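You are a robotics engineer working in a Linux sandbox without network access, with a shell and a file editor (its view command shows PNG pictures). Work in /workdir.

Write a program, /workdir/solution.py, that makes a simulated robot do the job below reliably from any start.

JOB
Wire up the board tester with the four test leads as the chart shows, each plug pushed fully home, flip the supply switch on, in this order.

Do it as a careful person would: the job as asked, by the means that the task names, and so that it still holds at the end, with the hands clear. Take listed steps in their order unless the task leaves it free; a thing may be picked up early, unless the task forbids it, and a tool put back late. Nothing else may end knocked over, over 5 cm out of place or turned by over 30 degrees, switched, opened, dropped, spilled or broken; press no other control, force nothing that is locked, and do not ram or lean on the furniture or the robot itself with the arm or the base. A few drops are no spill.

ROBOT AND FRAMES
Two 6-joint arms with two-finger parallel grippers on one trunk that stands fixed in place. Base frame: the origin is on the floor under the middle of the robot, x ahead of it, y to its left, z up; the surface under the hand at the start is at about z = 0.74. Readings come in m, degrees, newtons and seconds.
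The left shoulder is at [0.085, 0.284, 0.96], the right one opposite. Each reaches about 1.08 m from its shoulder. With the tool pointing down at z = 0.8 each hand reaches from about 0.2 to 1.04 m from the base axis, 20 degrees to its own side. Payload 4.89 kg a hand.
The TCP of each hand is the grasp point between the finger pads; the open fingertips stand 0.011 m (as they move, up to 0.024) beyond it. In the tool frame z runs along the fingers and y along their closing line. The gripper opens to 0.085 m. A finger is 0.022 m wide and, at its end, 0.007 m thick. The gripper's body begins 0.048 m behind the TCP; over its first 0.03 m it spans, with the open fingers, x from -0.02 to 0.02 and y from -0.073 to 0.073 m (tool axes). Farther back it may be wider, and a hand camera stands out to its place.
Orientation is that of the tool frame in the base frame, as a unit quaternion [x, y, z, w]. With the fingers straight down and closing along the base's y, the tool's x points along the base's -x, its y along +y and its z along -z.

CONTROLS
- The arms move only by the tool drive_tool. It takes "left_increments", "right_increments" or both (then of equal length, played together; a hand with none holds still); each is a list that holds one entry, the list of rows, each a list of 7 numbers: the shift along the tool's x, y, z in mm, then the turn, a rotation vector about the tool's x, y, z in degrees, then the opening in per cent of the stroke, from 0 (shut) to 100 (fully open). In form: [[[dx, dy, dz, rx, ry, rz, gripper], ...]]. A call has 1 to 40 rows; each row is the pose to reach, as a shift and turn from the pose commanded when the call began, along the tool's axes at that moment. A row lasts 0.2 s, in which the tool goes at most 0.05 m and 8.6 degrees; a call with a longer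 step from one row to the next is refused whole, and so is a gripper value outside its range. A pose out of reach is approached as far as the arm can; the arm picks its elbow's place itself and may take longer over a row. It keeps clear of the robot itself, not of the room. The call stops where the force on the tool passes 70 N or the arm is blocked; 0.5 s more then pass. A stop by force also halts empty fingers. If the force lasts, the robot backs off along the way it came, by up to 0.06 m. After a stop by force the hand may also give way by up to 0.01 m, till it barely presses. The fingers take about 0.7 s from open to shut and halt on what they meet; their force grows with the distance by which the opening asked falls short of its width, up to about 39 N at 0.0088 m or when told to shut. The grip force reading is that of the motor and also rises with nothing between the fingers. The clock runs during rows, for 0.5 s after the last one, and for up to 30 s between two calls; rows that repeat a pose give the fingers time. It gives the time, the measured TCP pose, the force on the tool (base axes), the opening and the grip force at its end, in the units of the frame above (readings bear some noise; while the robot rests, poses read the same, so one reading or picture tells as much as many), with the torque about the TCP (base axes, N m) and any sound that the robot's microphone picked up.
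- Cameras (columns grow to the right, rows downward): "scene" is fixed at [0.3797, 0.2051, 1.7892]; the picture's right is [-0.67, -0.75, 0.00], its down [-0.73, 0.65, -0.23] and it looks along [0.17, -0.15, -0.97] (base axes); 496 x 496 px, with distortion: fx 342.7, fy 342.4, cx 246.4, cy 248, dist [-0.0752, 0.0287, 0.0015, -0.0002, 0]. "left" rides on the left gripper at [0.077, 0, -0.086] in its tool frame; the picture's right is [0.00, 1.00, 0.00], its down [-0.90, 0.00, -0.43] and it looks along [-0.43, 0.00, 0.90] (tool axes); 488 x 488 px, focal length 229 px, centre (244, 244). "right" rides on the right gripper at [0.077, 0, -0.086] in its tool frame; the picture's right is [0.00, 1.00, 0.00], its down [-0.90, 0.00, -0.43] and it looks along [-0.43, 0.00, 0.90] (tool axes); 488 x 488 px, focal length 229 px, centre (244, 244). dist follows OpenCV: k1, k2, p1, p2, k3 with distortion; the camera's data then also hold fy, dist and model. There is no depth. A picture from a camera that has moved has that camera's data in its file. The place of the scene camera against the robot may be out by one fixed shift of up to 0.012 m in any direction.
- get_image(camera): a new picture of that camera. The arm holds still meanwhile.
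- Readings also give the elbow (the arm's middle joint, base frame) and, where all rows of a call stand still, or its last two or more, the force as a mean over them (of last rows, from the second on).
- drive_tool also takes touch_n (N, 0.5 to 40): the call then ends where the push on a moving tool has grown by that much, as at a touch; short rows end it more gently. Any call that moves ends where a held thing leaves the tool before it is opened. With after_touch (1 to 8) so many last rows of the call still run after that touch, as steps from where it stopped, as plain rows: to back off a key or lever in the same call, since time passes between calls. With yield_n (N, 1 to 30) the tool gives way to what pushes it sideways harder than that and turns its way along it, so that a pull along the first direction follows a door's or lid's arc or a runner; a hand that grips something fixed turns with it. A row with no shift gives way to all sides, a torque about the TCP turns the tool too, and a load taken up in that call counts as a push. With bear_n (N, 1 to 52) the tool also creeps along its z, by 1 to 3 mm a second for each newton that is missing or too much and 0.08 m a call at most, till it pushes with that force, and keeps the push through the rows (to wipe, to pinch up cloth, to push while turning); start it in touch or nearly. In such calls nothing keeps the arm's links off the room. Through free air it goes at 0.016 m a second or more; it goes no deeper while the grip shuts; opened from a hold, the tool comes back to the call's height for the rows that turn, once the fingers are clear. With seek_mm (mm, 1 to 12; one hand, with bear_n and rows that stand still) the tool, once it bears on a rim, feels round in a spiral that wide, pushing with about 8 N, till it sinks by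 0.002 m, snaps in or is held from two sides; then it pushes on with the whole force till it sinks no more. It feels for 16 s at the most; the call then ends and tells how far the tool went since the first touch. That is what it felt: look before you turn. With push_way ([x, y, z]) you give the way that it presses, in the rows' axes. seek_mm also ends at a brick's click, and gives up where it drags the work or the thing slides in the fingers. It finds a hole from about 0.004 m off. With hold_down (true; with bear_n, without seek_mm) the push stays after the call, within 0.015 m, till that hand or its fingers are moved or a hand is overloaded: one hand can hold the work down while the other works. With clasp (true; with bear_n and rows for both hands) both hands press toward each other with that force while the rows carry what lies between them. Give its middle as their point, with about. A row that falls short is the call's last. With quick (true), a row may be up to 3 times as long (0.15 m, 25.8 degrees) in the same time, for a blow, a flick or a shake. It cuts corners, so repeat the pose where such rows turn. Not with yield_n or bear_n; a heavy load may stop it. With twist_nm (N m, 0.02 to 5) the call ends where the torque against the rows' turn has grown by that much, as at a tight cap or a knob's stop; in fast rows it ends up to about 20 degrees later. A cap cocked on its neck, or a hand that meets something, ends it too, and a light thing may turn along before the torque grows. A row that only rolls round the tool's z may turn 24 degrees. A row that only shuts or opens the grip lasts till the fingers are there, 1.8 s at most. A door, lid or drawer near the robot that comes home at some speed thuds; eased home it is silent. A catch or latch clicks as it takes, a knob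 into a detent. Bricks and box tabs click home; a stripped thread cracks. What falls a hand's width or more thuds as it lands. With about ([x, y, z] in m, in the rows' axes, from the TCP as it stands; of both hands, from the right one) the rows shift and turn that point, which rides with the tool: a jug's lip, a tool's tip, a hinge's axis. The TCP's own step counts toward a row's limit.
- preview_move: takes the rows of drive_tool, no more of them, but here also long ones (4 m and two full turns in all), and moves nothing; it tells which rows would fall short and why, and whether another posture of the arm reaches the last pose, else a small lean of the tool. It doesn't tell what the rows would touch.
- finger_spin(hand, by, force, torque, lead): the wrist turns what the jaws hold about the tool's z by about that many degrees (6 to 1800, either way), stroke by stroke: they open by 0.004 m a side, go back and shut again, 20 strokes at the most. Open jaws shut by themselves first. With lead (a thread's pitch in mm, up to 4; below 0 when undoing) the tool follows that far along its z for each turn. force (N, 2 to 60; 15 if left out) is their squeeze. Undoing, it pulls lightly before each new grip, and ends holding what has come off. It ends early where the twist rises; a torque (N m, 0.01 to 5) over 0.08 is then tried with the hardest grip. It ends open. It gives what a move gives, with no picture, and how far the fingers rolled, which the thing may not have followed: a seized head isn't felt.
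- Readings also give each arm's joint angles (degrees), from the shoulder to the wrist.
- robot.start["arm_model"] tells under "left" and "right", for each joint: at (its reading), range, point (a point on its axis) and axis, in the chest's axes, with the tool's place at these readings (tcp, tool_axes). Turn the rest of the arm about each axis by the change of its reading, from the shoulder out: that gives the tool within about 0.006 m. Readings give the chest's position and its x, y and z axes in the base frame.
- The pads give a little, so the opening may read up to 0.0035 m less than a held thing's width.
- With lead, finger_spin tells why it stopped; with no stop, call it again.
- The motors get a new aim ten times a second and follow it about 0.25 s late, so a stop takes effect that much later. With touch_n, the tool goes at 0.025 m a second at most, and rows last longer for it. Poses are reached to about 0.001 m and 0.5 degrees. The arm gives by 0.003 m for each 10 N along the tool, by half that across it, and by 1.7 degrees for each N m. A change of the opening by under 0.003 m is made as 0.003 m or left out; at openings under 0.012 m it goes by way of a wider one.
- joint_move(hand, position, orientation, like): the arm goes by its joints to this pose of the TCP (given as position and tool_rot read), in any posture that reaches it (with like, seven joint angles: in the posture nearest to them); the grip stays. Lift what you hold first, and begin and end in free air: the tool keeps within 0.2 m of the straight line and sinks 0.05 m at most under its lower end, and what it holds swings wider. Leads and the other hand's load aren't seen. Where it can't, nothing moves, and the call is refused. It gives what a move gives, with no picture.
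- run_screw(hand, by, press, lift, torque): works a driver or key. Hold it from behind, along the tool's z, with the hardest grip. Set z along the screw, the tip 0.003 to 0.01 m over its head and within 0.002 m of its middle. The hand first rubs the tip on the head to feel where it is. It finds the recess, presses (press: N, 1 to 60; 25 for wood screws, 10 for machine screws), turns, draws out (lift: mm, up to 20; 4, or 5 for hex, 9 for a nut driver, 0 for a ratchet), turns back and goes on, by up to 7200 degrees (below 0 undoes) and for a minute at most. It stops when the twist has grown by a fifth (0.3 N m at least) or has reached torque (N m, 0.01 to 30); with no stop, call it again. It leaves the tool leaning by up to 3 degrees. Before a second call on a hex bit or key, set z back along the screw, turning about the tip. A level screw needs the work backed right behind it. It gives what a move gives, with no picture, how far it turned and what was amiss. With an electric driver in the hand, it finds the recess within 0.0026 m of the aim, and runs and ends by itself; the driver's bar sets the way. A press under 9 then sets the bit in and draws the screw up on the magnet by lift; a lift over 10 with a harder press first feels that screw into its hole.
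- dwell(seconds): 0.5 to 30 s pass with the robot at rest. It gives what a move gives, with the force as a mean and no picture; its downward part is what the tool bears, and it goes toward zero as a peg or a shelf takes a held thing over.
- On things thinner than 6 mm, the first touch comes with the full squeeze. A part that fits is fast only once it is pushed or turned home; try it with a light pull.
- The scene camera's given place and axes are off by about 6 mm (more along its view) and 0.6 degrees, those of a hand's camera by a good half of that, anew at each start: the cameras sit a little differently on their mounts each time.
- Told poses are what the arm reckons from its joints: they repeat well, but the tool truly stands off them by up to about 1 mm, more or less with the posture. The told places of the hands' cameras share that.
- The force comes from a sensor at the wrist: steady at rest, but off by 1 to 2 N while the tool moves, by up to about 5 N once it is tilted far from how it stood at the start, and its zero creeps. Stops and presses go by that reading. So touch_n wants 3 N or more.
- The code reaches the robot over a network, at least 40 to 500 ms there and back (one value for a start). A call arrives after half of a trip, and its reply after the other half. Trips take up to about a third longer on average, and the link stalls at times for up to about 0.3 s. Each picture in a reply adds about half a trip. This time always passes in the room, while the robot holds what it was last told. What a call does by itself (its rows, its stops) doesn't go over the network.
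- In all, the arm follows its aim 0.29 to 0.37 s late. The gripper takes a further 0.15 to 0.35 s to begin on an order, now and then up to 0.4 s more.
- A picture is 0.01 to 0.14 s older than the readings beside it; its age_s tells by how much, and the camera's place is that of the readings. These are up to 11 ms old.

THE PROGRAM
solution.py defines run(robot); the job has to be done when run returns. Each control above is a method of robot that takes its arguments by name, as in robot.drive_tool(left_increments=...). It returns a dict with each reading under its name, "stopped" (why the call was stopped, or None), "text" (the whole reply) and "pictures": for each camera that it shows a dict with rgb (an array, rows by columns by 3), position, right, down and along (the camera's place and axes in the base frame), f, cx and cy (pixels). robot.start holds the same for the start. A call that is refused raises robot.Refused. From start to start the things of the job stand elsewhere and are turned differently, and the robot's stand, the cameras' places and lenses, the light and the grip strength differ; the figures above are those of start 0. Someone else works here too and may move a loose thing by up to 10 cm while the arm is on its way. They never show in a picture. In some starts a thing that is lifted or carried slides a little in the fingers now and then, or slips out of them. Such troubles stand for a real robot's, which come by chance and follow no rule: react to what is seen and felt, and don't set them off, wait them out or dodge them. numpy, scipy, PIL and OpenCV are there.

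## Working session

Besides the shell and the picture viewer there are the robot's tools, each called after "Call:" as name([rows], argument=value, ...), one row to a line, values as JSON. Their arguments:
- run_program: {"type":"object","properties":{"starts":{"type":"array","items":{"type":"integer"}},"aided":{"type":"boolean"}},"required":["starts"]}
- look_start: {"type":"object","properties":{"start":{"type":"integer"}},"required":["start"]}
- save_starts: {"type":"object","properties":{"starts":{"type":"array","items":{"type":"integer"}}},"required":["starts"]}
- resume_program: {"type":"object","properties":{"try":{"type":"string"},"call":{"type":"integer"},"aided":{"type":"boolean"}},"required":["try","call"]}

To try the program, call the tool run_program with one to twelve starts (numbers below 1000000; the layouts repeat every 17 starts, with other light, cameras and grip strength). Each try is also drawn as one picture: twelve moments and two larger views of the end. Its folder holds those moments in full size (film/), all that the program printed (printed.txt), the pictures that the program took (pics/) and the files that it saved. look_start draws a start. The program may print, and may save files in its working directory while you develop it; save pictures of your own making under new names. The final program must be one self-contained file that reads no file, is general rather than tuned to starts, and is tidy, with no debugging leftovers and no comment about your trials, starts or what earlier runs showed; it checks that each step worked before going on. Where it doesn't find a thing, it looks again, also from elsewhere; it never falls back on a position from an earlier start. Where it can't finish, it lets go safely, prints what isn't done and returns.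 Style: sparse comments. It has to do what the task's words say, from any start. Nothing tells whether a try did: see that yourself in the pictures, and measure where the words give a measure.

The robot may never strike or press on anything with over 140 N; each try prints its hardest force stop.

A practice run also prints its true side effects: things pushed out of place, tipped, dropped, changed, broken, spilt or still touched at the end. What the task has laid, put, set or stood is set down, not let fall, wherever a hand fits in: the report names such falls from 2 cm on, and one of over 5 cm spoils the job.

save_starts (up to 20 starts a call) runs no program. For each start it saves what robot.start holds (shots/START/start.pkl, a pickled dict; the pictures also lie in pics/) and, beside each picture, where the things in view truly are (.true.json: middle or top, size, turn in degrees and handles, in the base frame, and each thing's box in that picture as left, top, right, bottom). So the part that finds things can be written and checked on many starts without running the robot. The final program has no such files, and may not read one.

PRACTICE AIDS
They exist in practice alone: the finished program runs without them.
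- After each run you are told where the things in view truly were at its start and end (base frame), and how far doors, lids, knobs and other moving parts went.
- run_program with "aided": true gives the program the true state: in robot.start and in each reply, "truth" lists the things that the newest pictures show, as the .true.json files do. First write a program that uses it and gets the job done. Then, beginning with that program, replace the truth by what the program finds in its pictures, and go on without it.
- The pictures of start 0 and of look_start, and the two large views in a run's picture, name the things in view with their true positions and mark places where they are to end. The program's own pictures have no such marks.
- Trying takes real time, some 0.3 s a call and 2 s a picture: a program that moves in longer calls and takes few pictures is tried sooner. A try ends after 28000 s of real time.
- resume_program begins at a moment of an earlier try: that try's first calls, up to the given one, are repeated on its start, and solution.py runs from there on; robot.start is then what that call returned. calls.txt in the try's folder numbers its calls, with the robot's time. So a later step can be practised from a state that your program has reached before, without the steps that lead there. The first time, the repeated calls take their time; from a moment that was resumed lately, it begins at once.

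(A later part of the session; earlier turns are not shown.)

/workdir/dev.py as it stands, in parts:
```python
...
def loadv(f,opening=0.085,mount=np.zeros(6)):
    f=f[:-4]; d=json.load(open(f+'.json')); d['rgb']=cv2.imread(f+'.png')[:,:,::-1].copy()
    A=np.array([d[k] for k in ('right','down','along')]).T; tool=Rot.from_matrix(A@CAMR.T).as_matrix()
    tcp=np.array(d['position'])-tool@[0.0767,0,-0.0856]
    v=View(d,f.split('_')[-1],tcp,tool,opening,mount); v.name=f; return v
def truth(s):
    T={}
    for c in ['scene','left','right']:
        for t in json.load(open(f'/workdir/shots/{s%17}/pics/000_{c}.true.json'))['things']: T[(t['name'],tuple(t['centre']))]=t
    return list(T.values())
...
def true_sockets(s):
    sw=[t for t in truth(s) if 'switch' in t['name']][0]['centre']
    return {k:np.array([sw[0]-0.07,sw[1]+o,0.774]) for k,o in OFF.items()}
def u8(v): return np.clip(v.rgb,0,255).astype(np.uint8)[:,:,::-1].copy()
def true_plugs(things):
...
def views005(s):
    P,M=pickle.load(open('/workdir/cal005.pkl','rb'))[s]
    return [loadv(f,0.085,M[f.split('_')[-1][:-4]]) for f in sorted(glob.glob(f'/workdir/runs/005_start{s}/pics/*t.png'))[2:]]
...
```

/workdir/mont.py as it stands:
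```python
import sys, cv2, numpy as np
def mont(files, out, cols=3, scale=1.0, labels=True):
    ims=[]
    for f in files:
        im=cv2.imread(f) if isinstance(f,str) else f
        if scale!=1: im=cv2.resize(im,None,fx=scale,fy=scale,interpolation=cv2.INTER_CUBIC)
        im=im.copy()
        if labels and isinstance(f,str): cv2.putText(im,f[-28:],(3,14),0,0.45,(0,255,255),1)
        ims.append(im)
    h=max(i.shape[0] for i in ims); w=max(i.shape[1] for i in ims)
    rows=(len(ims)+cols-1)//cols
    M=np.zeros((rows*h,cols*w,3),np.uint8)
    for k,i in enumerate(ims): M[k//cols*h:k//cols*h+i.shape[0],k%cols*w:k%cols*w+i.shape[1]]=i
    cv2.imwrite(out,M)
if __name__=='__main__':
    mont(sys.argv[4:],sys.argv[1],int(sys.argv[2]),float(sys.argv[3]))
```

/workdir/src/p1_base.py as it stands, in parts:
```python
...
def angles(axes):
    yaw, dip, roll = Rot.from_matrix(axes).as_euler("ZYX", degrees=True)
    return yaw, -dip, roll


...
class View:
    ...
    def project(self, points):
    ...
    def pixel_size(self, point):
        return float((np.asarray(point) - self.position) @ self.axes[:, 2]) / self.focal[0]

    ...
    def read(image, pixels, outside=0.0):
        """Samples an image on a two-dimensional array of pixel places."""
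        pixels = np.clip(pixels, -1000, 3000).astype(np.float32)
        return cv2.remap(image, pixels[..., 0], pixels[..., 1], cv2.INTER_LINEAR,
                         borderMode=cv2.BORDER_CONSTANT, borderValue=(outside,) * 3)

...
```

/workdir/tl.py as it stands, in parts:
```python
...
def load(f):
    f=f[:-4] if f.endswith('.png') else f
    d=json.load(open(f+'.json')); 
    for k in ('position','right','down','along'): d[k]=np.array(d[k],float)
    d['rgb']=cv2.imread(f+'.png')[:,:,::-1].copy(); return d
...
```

View /workdir/start0/pics/000_scene.png

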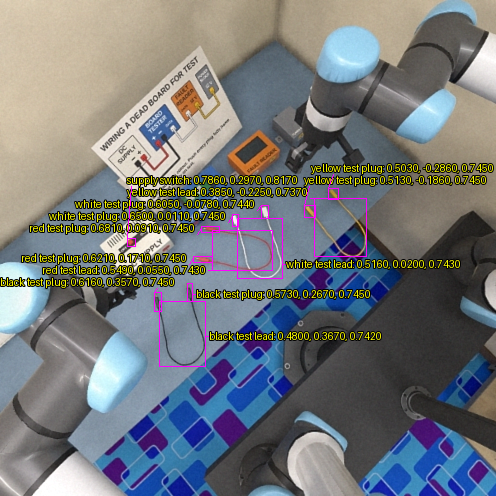

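```bash
cd /workdir; cat t_sock.py; echo -----; cat t_plug.py; echo ----; ls runs/005_start1 runs/005_start1/pics runs/003_start0/pics runs/004_start0/pics; python3 - <<'E'
exec(open('dev.py').read())
for s in range(17):
    T=truth(s); S=true_sockets(s); xf=S['supply -'][0]; sy=S['supply -'][1]+0.017
    print(s,'xf %.3f sw %.3f'%(xf,sy),' '.join('%s(%.0f,%.0f,%.0f,z%.0f)'%(k[:5],(xf-p[0])*1000,p[1]*1000,angles(A)[0],(p[2]-.74)*1000) for k,p,A in sorted(true_plugs(T),key=lambda t:(t[0][:3],-t[1][1]))))
E
```

```text
from dev import *
import time
np.set_printoptions(linewidth=200,suppress=True)
def calib(s,d,use=None,verbose=True):
    S=true_sockets(s); V=[loadv(f) for f in sorted(glob.glob(d+'/pics/*t.png'))[2:]]
    t0=time.time(); C={}
    for v in V[:2]:
        for k,l in spot_sockets(v,0.774).items(): C.setdefault(k,[]).extend(l)
    row=pick_row(C); t1=time.time()
    if verbose: print(s,[(len(l),round(float(min([m for _,m in l]+[99])),1)) for l in C.values()],len(row),round(row_yaw(row.values()),1), max(np.linalg.norm(row[k]-S[k]) for k in row).round(3))
    U=[V[i] for i in use] if use else V[:12]
    si=[x for v in U for x in sight_sockets(v,row,0,0.014)]; t2=time.time()
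    P,M,e=adjust(si,row,{h:np.zeros(6) for h in HANDS})
    if verbose:
        print('  ',len(si),round(e,2),M['left'].round(1),M['right'].round(1),round(row_yaw(P.values()),2),np.round([t1-t0,t2-t1,time.time()-t2],1))
        print('  ',(np.array([P[k]-S[k] for k in P]).T*1000).round(1).tolist())
    return P,M
if __name__=='__main__':
    R={}
    for s in [1,2,3,6,11,14]:
        R[s]=calib(s,f'runs/005_start{s}'); calib(s,f'runs/005_start{s}',[0,1,2,3,4,5,8,9])
    pickle.dump(R,open('cal005.pkl','wb'))
-----
from dev import *
import time
np.set_printoptions(linewidth=200,suppress=True,precision=2)
Q={'ok':[],'bad':[],'cross':[]}; E=[];EK={}
for s in [1,2,3,6,11,14]:
    P,M=pickle.load(open('cal005.pkl','rb'))[s]; row=Row(P); TP=true_plugs(truth(s)); seen={i:[] for i in range(len(TP))}
    for v in views005(s):
        t0=time.time(); si=Sight(v,row); t1=time.time()
        F=loose_plugs(si,row,SHAPES); t2=time.time()
        for p in F:
            d=[np.linalg.norm(p.centre-c)+(SHAPES[k].colour!=SHAPES[p.kind].colour) for k,c,A in TP]; i=int(np.argmin(d)); dy=wrap(angles(p.axes)[0]-angles(TP[i][2])[0])
            if d[i]<0.008 and abs(dy)<12:
                Q['ok' if TP[i][0]==p.kind else 'cross'].append(p.quality)
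                if TP[i][0]==p.kind: seen[i].append((si,p))
                else:
                    o=[q.quality for q in F if q.kind==TP[i][0] and np.linalg.norm(q.centre-p.centre)<0.01]
                    if not o or o[0]<p.quality: print('wrong kind',v.name[-25:],p.kind,round(p.quality,2),o,round(v.pixel_size(p.centre)*1000,2))
            else: Q['bad'].append(p.quality); print('false',v.name[-25:],p.kind,p.centre,round(d[i],3),round(dy),round(p.quality,2))
        for i,(k,c,A) in enumerate(TP):
            px=v.project(c+np.array([[-.03,0,0],[0,0,0],[.02,0,0]])@A.T)
            if v.read(si.usable,px[None]).min()>0.9 and not any(x[0] is si for x in seen[i]): print('miss',v.name[-25:],k,round(v.pixel_size(c)*1000,2),px[1].round())
    for i,l in seen.items():
        l=[x for x in l if x[0].view.pixel_size(x[1].centre)<0.0013]; l=[x for x in l if x[0].view.hand==l[0][0].view.hand]
        if len(l)>1:
            p=fit_plug([x[0] for x in l[-2:]],l[-1][1],LOOSE); k,c,A=TP[i]
            E.append(np.r_[A.T@(p.centre-c)*1000,np.array(angles(p.axes))-angles(A),p.quality]); 
            EK.setdefault(k,[]).append(E[-1])
print('time',t1-t0,t2-t1)
for k,q in Q.items(): print(k,len(q),np.percentile(q+[1]*(not q),[0,10,50,90,100]))
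print(np.mean(E,0),np.std(E,0))
for k,e in EK.items(): print(k,np.mean(e,0),np.std(e,0))
----
runs/003_start0/pics:
000_left.json
000_left.png
000_right.json
000_right.png
000_scene.json
000_scene.png
004_left.json
004_left.png
009_left.json
009_left.png
014_left.json
014_left.png
018_left.json
018_left.png
021_left.json
021_left.png
023_left.json
023_left.png
027_left.json
027_left.png
029_left.json
029_left.png
097_left.json
097_left.png
100_left.json
100_left.png
102_left.json
102_left.png

runs/004_start0/pics:
000_left.json
000_left.png
000_right.json
000_right.png
000_scene.json
000_scene.png
005_right.json
005_right.png
007_right.json
007_right.png
011_right.json
011_right.png
013_right.json
013_right.png
018_right.json
018_right.png
023_right.json
023_right.png
028_right.json
028_right.png
033_right.json
033_right.png
038_right.json
038_right.png
043_right.json
043_right.png
049_right.json
049_right.png
053_right.json
053_right.png
055_right.json
055_right.png
059_right.json
059_right.png
061_right.json
061_right.png
066_right.json
066_right.png
071_right.json
071_right.png
076_right.json
076_right.png
081_right.json
081_right.png
086_right.json
086_right.png
091_right.json
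091_right.png
097_right.json
097_right.png

runs/005_start1:
calls.txt
film
film.png
pics
printed.txt
solution.py

runs/005_start1/pics:
000_left.json
000_left.png
000_right.json
000_right.png
000_scene.json
000_scene.png
002_left.json
002_left.png
003_right.json
003_right.png
005_left.json
005_left.png
006_right.json
006_right.png
009_left.json
009_left.png
010_right.json
010_right.png
012_left.json
012_left.png
013_right.json
013_right.png
015_left.json
015_left.png
016_right.json
016_right.png
019_left.json
019_left.png
020_right.json
020_right.png
0 xf 0.716 sw 0.297 black(104,359,-26,z5) black(147,269,-26,z5) red(98,169,36,z5) red(38,89,37,z5) usb_c(66,11,-23,z4) usb_a(111,-78,-26,z4) yello(204,-186,-5,z5) yello(214,-286,-5,z5)
1 xf 0.866 sw 0.297 black(88,396,-8,z5) black(102,297,-8,z5) red(98,160,32,z5) red(48,74,33,z5) usb_c(122,-56,-32,z4) usb_a(144,-156,-13,z4) yello(44,-132,-7,z5) yello(55,-232,-9,z5)
2 xf 0.866 sw 0.297 black(82,344,-18,z5) black(113,249,-19,z5) red(34,287,-25,z5) red(76,197,-25,z5) usb_c(196,40,39,z4) usb_a(134,-38,39,z4) yello(124,-186,9,z5) yello(108,-285,9,z5)
3 xf 0.716 sw 0.247 black(104,364,2,z5) black(100,264,2,z5) red(30,133,-32,z5) red(83,48,-32,z5) usb_c(135,-66,16,z4) usb_a(108,-162,16,z4) yello(142,-248,10,z5) yello(125,-347,10,z5)
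4 xf 0.816 sw 0.297 black(110,379,-20,z5) black(144,285,-20,z5) red(23,193,-32,z5) red(76,108,-32,z5) usb_c(77,-39,-9,z4) usb_a(94,-137,-9,z4) yello(97,-232,-11,z5) yello(116,-330,-11,z5)
5 xf 0.716 sw 0.247 black(54,298,-14,z5) black(79,201,-14,z5) red(148,145,29,z5) red(100,57,29,z5) usb_c(159,-2,32,z4) usb_a(106,-87,32,z4) yello(196,-215,23,z5) yello(156,-306,23,z5)
6 xf 0.866 sw 0.197 black(164,217,13,z5) black(141,120,16,z5) red(60,158,13,z5) red(34,61,14,z5) usb_c(165,-60,38,z4) usb_a(104,-139,38,z4) yello(140,-301,-16,z5) yello(168,-398,-16,z5)
7 xf 0.816 sw 0.247 black(99,281,-8,z5) black(113,182,-8,z5) red(76,130,12,z5) red(55,32,12,z5) usb_c(81,-27,26,z4) usb_a(38,-117,26,z4) yello(90,-233,28,z5) yello(43,-321,28,z5)
8 xf 0.716 sw 0.247 black(82,334,16,z5) black(54,238,16,z5) red(113,142,9,z5) red(98,38,6,z5) usb_c(155,-13,-22,z4) usb_a(158,-110,-18,z4) yello(157,-278,19,z5) yello(125,-373,19,z5)
9 xf 0.716 sw 0.297 black(90,426,17,z5) black(60,330,17,z5) red(133,244,3,z5) red(127,144,3,z5) usb_c(50,21,-17,z4) usb_a(80,-74,-17,z4) yello(100,-231,-10,z5) yello(117,-329,-10,z5)
10 xf 0.716 sw 0.247 black(52,329,-32,z5) black(105,244,-32,z5) red(121,183,-3,z5) red(127,83,-3,z5) usb_c(87,-114,17,z4) usb_a(59,-210,17,z4) yello(92,-283,16,z5) yello(64,-379,16,z5)
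11 xf 0.816 sw 0.197 black(120,216,6,z5) black(121,126,9,z5) red(49,61,-22,z5) red(86,-32,-22,z5) usb_c(124,-138,0,z4) usb_a(127,-238,0,z4) yello(15,-376,-31,z5) yello(67,-461,-31,z5)
12 xf 0.816 sw 0.197 black(124,205,-23,z5) black(163,113,-23,z5) red(81,15,31,z5) red(28,-71,31,z5) usb_c(157,-88,18,z4) usb_a(134,-185,15,z4) yello(61,-348,-36,z5) yello(120,-429,-36,z5)
13 xf 0.866 sw 0.297 black(159,332,8,z5) black(144,233,8,z5) red(74,199,2,z5) red(71,99,2,z5) usb_c(140,30,-24,z4) usb_a(181,-61,-24,z4) yello(137,-227,32,z5) yello(84,-312,32,z5)
14 xf 0.716 sw 0.197 black(111,253,23,z5) black(72,161,23,z5) red(152,106,34,z5) red(96,23,34,z5) usb_c(40,-151,-7,z4) usb_a(53,-250,-7,z4) yello(204,-253,7,z5) yello(192,-352,7,z5)
15 xf 0.866 sw 0.247 black(83,361,30,z5) black(33,274,30,z5) red(92,201,27,z5) red(46,112,27,z5) usb_c(95,-98,24,z4) usb_a(55,-189,24,z4) yello(18,-326,-7,z5) yello(30,-425,-7,z5)
16 xf 0.716 sw 0.297 black(119,309,-1,z5) black(122,209,-1,z5) red(45,182,5,z5) red(37,82,5,z5) usb_c(92,-31,-32,z4) usb_a(146,-115,-32,z4) yello(39,-229,-10,z5) yello(56,-328,-10,z5)
```

```bash
cd /workdir; cut -c1-170 runs/003_start0/printed.txt | head -70; echo ....; cut -c1-200 runs/004_start0/printed.txt | head -50
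```

```text
touch 100 8.5 [549.8 200.1 750.9] [0. 0. 0.] [0.8, -0.2, 1.5] [0.0, 0.07, 0.0] 0.0852 0.1 stopped in row 1 (left hand): the force on the tool changed by as much as was as
touch 35 13.9 [550.2 199.8 763.5] [0. 0. 0.] [0.1, -0.3, 1.3] [0.02, -0.04, 0.0] 0.0296 0.1 stopped in row 1 (left hand): the force on the tool changed by as much as was 
touch 12 19.0 [549.7 200.  764.3] [0. 0. 0.] [0.2, -0.1, 1.9] [-0.01, 0.0, 0.01] 0.0095 0.0 stopped in row 1 (left hand): the force on the tool changed by as much as was 
down 24.1 [616.1 167.3 765.7] [ 0.2  0.2 36.4] [-0.1, -0.3, 0.4] [0.04, -0.04, 0.01] 0.0296 0.0 None []
shut 26.3 [616.  167.8 764.8] [-0.2  0.  36.4] [-0.1, -0.2, 1.2] [0.02, 0.01, 0.01] 0.0109 39.3 None []
up 27.9 [615.8 167.7 804.5] [ 0.1  0.2 35.9] [0.4, -0.2, -0.1] [0.02, 0.04, -0.04] 0.0109 38.9 None []
pre 29.8 [651.9 232.  794.5] [ 0.5 -0.3  0.5] [0.0, -0.5, 0.0] [0.05, -0.02, 0.0] 0.0112 38.4 None []
pre 31.2 [676.9 232.3 793.5] [-0.2  0.3 -0.3] [0.3, -0.1, -0.2] [-0.01, 0.01, 0.0] 0.0112 39.0 None []
probe 5 0 34.7 [681.2 237.4 793.3] [ 0.2 -0.1  0.2] [-1.1, -0.6, 0.2] [0.05, -0.05, -0.01] 0.0109 38.9 stopped in row 7 (left hand): the force on the tool changed by as m
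probe 3 0 39.0 [681.  235.2 793.1] [0.  0.1 0.1] [-0.7, 0.3, 0.2] [-0.09, 0.04, -0.01] 0.0109 39.2 stopped in row 7 (left hand): the force on the tool changed by as much 
probe 2 0 43.6 [681.7 233.9 793.4] [ 0.   0.3 -0.2] [-0.2, -0.8, -0.1] [0.02, 0.04, -0.02] 0.0109 39.0 stopped in row 8 (left hand): the force on the tool changed by as m
probe 1 0 48.4 [683.7 232.2 793.1] [-0.5  0.   0.1] [-0.1, -2.6, 0.0] [-0.08, -0.08, -0.09] 0.0109 38.5 stopped in row 9 (left hand): the force on the tool changed by as 
probe -1 0 53.0 [682.7 231.1 793.3] [0.2 0.1 0.1] [-0.6, 0.7, 0.0] [0.0, -0.03, 0.03] 0.0109 39.0 stopped in row 8 (left hand): the force on the tool changed by as much a
probe -2 0 57.6 [682.4 230.9 793.4] [0.2 0.1 0.2] [0.0, 0.2, 0.6] [0.02, 0.01, -0.01] 0.0109 39.1 stopped in row 8 (left hand): the force on the tool changed by as much a
probe -3 0 62.1 [681.6 229.7 793.5] [0.2 0.1 0.2] [-0.2, 0.2, -0.1] [0.05, 0.02, 0.0] 0.0109 39.2 stopped in row 8 (left hand): the force on the tool changed by as much a
probe 0 3 66.5 [681.4 232.5 795.5] [0.2 0.2 0.2] [-0.9, -0.3, -0.3] [0.02, -0.03, -0.01] 0.0109 38.7 stopped in row 7 (left hand): the force on the tool changed by as muc
probe 0 2 71.0 [681.2 232.5 795.5] [-0.1  0.   0.2] [-0.5, -0.5, 0.2] [0.04, 0.03, 0.0] 0.0109 38.5 stopped in row 8 (left hand): the force on the tool changed by as much
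probe 0 1 75.6 [682.7 232.3 793.3] [-0.1  0.   0.2] [-0.2, 0.1, 0.1] [-0.06, 0.03, -0.02] 0.0109 38.3 stopped in row 9 (left hand): the force on the tool changed by as mu
probe 0 -1 81.0 [687.6 232.  792.2] [ 0.1 -0.2 -0.2] [1.1, -0.2, -0.9] [-0.05, -0.01, -0.02] 0.0109 38.6 stopped in row 13 (left hand): the force on the tool changed by a
probe 0 -2 85.5 [682.4 232.3 791.4] [-0.3  0.  -0.1] [-0.6, 0.3, 1.0] [-0.06, -0.08, -0.03] 0.0109 39.3 stopped in row 8 (left hand): the force on the tool changed by as 
probe 0 -3 90.2 [682.4 232.3 791.2] [ 0.3  0.2 -0.1] [0.0, -0.5, 0.5] [0.07, 0.01, 0.01] 0.0109 38.2 stopped in row 9 (left hand): the force on the tool changed by as muc
probe 0 0 95.2 [684.8 232.  792.3] [ 0.3 -0.1 -0.3] [0.5, -0.7, -1.0] [-0.09, -0.03, -0.05] 0.0109 39.0 stopped in row 10 (left hand): the force on the tool changed by as
push 0 97.5 [681.4 231.9 793.2] [ 0.1  0.3 -0.1] [-0.2, 0.0, 0.1] [0.0, -0.01, 0.0] 0.0109 38.4 None []
push 2 98.8 [682.6 232.3 793.3] [ 0.1  0.1 -0.1] [-3.8, 0.1, -1.5] [-0.01, 0.05, -0.01] 0.0109 39.2 None []
push 4 100.1 [686.1 232.  792.7] [ 0.   0.2 -0.2] [-2.9, -1.6, -3.8] [-0.02, 0.11, -0.08] 0.0109 39.1 None []
push 6 101.4 [686.6 231.8 792.8] [-0.1  0.2  0.1] [-3.5, -2.7, -6.5] [-0.05, 0.25, -0.12] 0.0109 38.7 None []
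push 8 102.8 [688.9 232.1 792.6] [ 0.1  0.  -0.2] [-4.5, -4.6, -9.0] [-0.05, 0.3, -0.14] 0.0109 38.4 None []
push 10 104.0 [690.5 231.9 792.7] [-0.2  0.5 -0.1] [-6.2, -6.6, -9.8] [-0.11, 0.4, -0.22] 0.0109 38.9 None []
push 12 105.3 [692.3 232.1 792.8] [ 0.   0.2 -0.1] [-8.8, -6.5, -11.9] [-0.16, 0.54, -0.23] 0.0112 38.8 None []
push 14 106.7 [695.3 231.9 793. ] [0.1 0.1 0.3] [-9.0, -7.5, -13.1] [-0.18, 0.59, -0.24] 0.0112 38.5 None []
push 16 108.0 [697.1 232.3 793.2] [-0.2  0.3  0. ] [-10.1, -8.6, -13.1] [-0.1, 0.6, -0.23] 0.0112 38.3 None ['heard: snap']
push 18 109.2 [697.2 232.2 793.6] [ 0.1  0.3 -0.1] [-16.8, -10.5, -12.6] [-0.16, 0.71, -0.25] 0.0112 39.1 None []
push 20 110.5 [697.5 232.1 793.9] [-0.1  0.3  0. ] [-30.1, -9.2, -8.2] [-0.19, 0.94, -0.17] 0.0112 38.7 None []
push 22 111.8 [699.5 232.  794.5] [-0.1  0.2  0.1] [-41.7, -9.3, -5.7] [-0.22, 0.83, -0.13] 0.0109 38.7 None []
open 114.6 [704.9 237.8 796. ] [ 0.9 -0.5  0. ] [-26.6, 5.9, -4.3] [0.24, 0.76, -0.28] 0.0292 0.0 None []
[{'name': 'red test lead', 'centre': [0.583, 0.124, 0.749], 'corners': [[0.676, 0.232, 0.774], [0.569, 0.186, 0.75], [0.531, 0.065, 0.745], [0.643, 0.055, 0.743]], 'top_z
....
shut 9.2 [602.5 -76.5 764.9] [  0.2   0.  -25.9] [0.2, -0.1, 0.6] 0.016 []
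seek (0, 0, 0, 0, 0) 18.9 [ 699.5 -136.9  795.5] [-0.8  5.8 -0.1] [-2.3, 0.2, 2.2] 0.016 ['the right tool went since the first touch: [0.0085, 0.0, 0.001]', 'heard: snap', 'stopped in row 2 (right han
   out 22.0 [ 669.7 -136.8  795.5] [-0.9  5.8 -0.1] [0.3, 0.0, -0.5] 0.016 ['heard: pop']
seek (2, 0, 0, 0, 0) 30.2 [ 699.5 -136.8  795. ] [-0.6  4.2 -0.1] [-4.1, -1.0, 1.9] 0.016 ['the right tool went since the first touch: [0.0108, -0.002, -0.0003]', 'heard: snap', 'stopped in row 2 (rig
   out 33.3 [ 669.3 -137.3  794.6] [-0.6  4.2  0. ] [0.3, 0.4, -0.3] 0.016 ['heard: pop']
seek (0, 2, 0, 0, 0) 42.0 [ 699.9 -136.8  794.8] [-0.8  4.2 -0.2] [-3.8, -1.4, 1.6] 0.016 ['the right tool went since the first touch: [0.0108, -0.0001, -0.002]', 'heard: snap', 'stopped in row 2 (rig
   out 45.0 [ 670.1 -137.2  794.4] [-0.9  4.1 -0.2] [0.7, 0.2, 0.1] 0.016 ['heard: pop']
seek (-2, -2, 0, 0, 0) 51.8 [ 700.4 -137.1  794.3] [-0.2  5.   0.1] [-3.8, 0.8, 2.7] 0.016 ['the right tool went since the first touch: [0.0108, 0.0016, 0.0017]', 'heard: snap', 'stopped in row 2 (rig
   out 54.9 [ 671.3 -136.9  794.3] [-0.3  5.   0. ] [0.4, 0.3, 0.0] 0.016 ['heard: pop']
seek (0, 0, 0, 0, 5) 64.4 [ 702.3 -137.9  795.7] [1.6 9.1 0. ] [-3.0, 0.0, 0.0] 0.016 ['the right tool went since the first touch: [0.0122, 0.0001, 0.0012]', 'heard: snap', 'stopped in row 2 (right ha
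   out 67.5 [ 672.6 -137.6  794.8] [1.5 9.1 0. ] [0.3, 0.3, -0.5] 0.016 ['heard: pop']
seek (0, 0, 4, 0, 0) 77.4 [ 702.4 -137.5  795.9] [0.3 9.1 1.6] [-3.5, 0.5, 1.8] 0.016 ['the right tool went since the first touch: [0.0093, 0.0008, 0.0028]', 'heard: snap', 'stopped in row 2 (right ha
   out 80.5 [ 673.2 -137.5  795.3] [0.3 9.2 1.6] [0.0, 0.2, -0.2] 0.016 ['heard: pop']
seek (0, 0, 0, 4, 0) 93.5 [ 701.9 -137.2  794.9] [ 0.5  5.4 -0.1] [-3.0, -0.1, 2.9] 0.016 ['the right tool went since the first touch: [0.0099, -0.0004, 0.0033]', 'heard: snap', 'stopped in row 2 (rig
shut 105.3 [648.8  12.1 764.7] [ -0.3  -0.2 -23.8] [0.0, -0.1, 1.0] 0.0133 []
seek (0, 0, 0, 0, 0) 126.6 [698.5  -7.4 798.4] [-1.1  9.2 -1. ] [-1.6, -0.5, -0.2] 0.0128 ['the right tool went since the first touch: [0.0058, 0.0, 0.0032]', 'stopped in row 2 (right hand): it sank a
   out 129.7 [669.3  -7.6 797.9] [-1.3  9.2 -1. ] [0.3, 0.4, -0.3] 0.0128 []
seek (2, 0, 0, 0, 0) 139.1 [703.4  -7.9 796.6] [0.1 9.6 0. ] [-3.3, 0.1, 2.3] 0.0128 ['the right tool went since the first touch: [0.0111, -0.0022, 0.0024]', 'heard: snap', 'stopped in row 2 (right ha
   out 142.2 [673.8  -8.  796.2] [0.1 9.8 0. ] [0.2, 0.2, -0.2] 0.0128 ['heard: pop']
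seek (0, 2, 0, 0, 0) 151.9 [704.1  -7.4 795.8] [-1.   9.3  0. ] [-2.8, -1.1, 2.1] 0.0128 ['the right tool went since the first touch: [0.0102, 0.0, -0.0015]', 'heard: snap', 'stopped in row 2 (right h
   out 155.0 [673.9  -8.  795.6] [-1.   9.4  0.1] [0.3, 0.1, -0.7] 0.0128 ['heard: pop']
seek (-2, -2, 0, 0, 0) 162.9 [703.5  -8.  794.4] [-0.5  6.7 -0.2] [-2.3, -0.8, 1.9] 0.0128 ['the right tool went since the first touch: [0.0088, 0.002, 0.0013]', 'heard: snap', 'stopped in row 2 (righ
   out 166.0 [673.8  -8.3 794.4] [-0.3  6.5 -0.1] [0.2, 0.2, -0.4] 0.0128 ['heard: pop']
seek (0, 0, 0, 0, 5) 177.5 [704.7  -8.7 794.4] [2.2 8.9 0.1] [-2.4, 0.1, 0.2] 0.0128 ['the right tool went since the first touch: [0.0095, 0.0007, -0.0011]', 'heard: snap', 'stopped in row 2 (right ha
   out 180.6 [674.7  -8.9 793.7] [2.2 8.9 0.2] [0.7, 0.4, -0.3] 0.0128 ['heard: pop']
seek (0, 0, 4, 0, 0) 188.2 [703.9  -8.4 794.3] [-1.5  6.9  3.3] [-3.2, -0.5, 1.9] 0.0133 ['the right tool went since the first touch: [0.0086, 0.0006, -0.0005]', 'heard: snap', 'stopped in row 2 (righ
   out 191.3 [674.2  -8.6 793.7] [-1.5  6.5  3.3] [0.1, 0.3, -0.3] 0.0128 ['heard: pop']
seek (0, 0, 0, 4, 0) 203.4 [704.2  -7.7 794.1] [-0.9  5.  -0.2] [-2.2, 0.9, 0.0] 0.0128 ['the right tool went since the first touch: [0.0098, -0.0002, 0.001]', 'heard: snap', 'stopped in row 2 (right 
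[{'name': 'white test plug', 'centre': [0.701, -0.008, 0.774], 'size': [0.013, 0.008, 0.042], 'yaw': -90.0, 'tilt': 89, 'foot_top_z': [0.77, 0.778]}, {'name': 'white test plug', 'centre': [0.7, -0.137
```

```bash
cd /workdir; sed -n '/^def run/,$p' runs/004_start0/solution.py | head -70; python3 - <<'E'
import pickle
d=pickle.load(open('/workdir/shots/0/start.pkl','rb'))
print(d.keys()); 
for j in d['arm_model']['left']['joints'] if 'joints' in d['arm_model']['left'] else d['arm_model']['left']: print(j)
print(d['arm_model']['left'].keys() if hasattr(d['arm_model']['left'],'keys') else '')
E
```

```text
def run(robot):
    b = Bot(robot)
    b.move('left', [0.45,0.45,1.05])
    trial(b,'right',(0.605,-0.078),-26,0.003,0.0275,0.7445,[0.7164,-0.1366,0.774],[(0,0,0,0,0),(2,0,0,0,0),(0,2,0,0,0),(-2,-2,0,0,0),(0,0,0,0,5),(0,0,4,0,0),(0,0,0,4,0)])
    trial(b,'right',(0.650,0.011),-24,0.002,0.023,0.744,[0.7164,-0.0075,0.774],[(0,0,0,0,0),(2,0,0,0,0),(0,2,0,0,0),(-2,-2,0,0,0),(0,0,0,0,5),(0,0,4,0,0),(0,0,0,4,0)])
    print([t for t in b.last['truth'] if 'white test p' in t['name']])
dict_keys(['stopped', 'text', 'time_s', 'left_position', 'left_tool_rot', 'left_ft_force', 'left_torque', 'left_grip_width', 'left_finger_force', 'left_joint angles', 'left_elbow', 'right_position', 'right_tool_rot', 'right_ft_force', 'right_torque', 'right_grip_width', 'right_finger_force', 'right_joint angles', 'right_elbow', 'chest position', 'chest axes', 'pictures', 'arm_model'])
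at
range
point
axis
slides
tcp
tool_axes
dict_keys(['at', 'range', 'point', 'axis', 'slides', 'tcp', 'tool_axes'])
```

```bash
cd /workdir; cat > v/t_hand.py <<'E'
import sys; sys.path.insert(0,'/workdir')
from dev import *
ims=[]
for f in ['runs/003_start0/pics/021_left.png','runs/003_start0/pics/023_left.png','runs/003_start0/pics/027_left.png','runs/004_start0/pics/011_right.png','runs/004_start0/pics/013_right.png','runs/004_start0/pics/059_right.png']:
    v=loadv(f); print(f,v.tcp.round(4))
    ims.append(cv2.resize(u8(v)[200:440,164:324],None,fx=2,fy=2,interpolation=cv2.INTER_CUBIC))
cv2.imwrite('v/hand.png',np.vstack([np.hstack(ims[:3]),np.hstack(ims[3:])]))
E
python3 v/t_hand.py
```

```text
runs/003_start0/pics/021_left.png [0.6161 0.1681 0.7657]
runs/003_start0/pics/023_left.png [0.6161 0.1683 0.7647]
runs/003_start0/pics/027_left.png [0.6521 0.233  0.7946]
runs/004_start0/pics/011_right.png [ 0.6589 -0.1361  0.7951]
runs/004_start0/pics/013_right.png [ 0.6856 -0.1361  0.795 ]
runs/004_start0/pics/059_right.png [ 0.6636 -0.0071  0.7958]
```

View /workdir/v/hand.png

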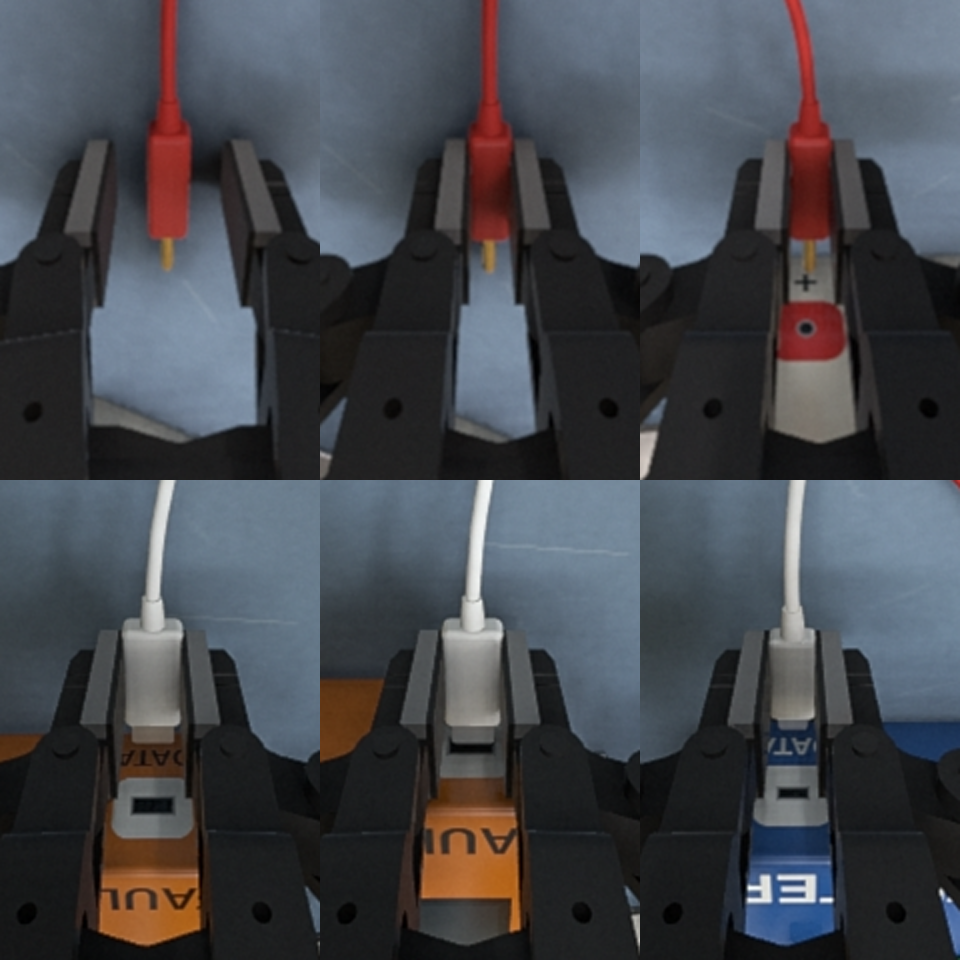

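```bash
cd /workdir; cat > v/t_sw.py <<'E'
import sys; sys.path.insert(0,'/workdir')
from dev import *
ims=[]
for s in (1,3,14):
    sw=np.array([t for t in truth(s) if 'switch' in t['name']][0]['centre'])
    V=[v for v in views005(s) if v.hand=='left']
    for v in (V[1],V[3]):
        p=v.project(sw).round().astype(int); print(s,v.name[-13:],p,v.pixel_size(sw))
        im=cv2.copyMakeBorder(u8(v),100,100,100,100,0)[p[1]+40:p[1]+160,p[0]+20:p[0]+180]
        ims.append(cv2.resize(im[::-1,::-1],None,fx=3,fy=3,interpolation=cv2.INTER_CUBIC))
print([t for t in truth(1) if 'switch' in t['name']])
cv2.imwrite('v/sw.png',np.vstack([np.hstack(ims[i:i+2]) for i in (0,2,4)]))
E
python3 v/t_sw.py
```

```text
1 pics/005_left [353 268] 0.0010983977347422756
1 pics/012_left [396 301] 0.0008829290630484167
3 pics/005_left [353 263] 0.0011128484748943485
3 pics/012_left [396 294] 0.0008951374842588485
14 pics/006_left [349 264] 0.0011034696603883665
14 pics/013_left [391 297] 0.0008851851775708996
[{'name': 'supply switch', 'centre': [0.936, 0.297, 0.817], 'handles': [[0.936, 0.297, 0.819]], 'moves': 'slides', 'axis': [0.0, -1.0, 0.0], 'now': 0.0, 'shut_open': [0.0, 0.014], 'box': [419, 334, 429, 342]}]
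```

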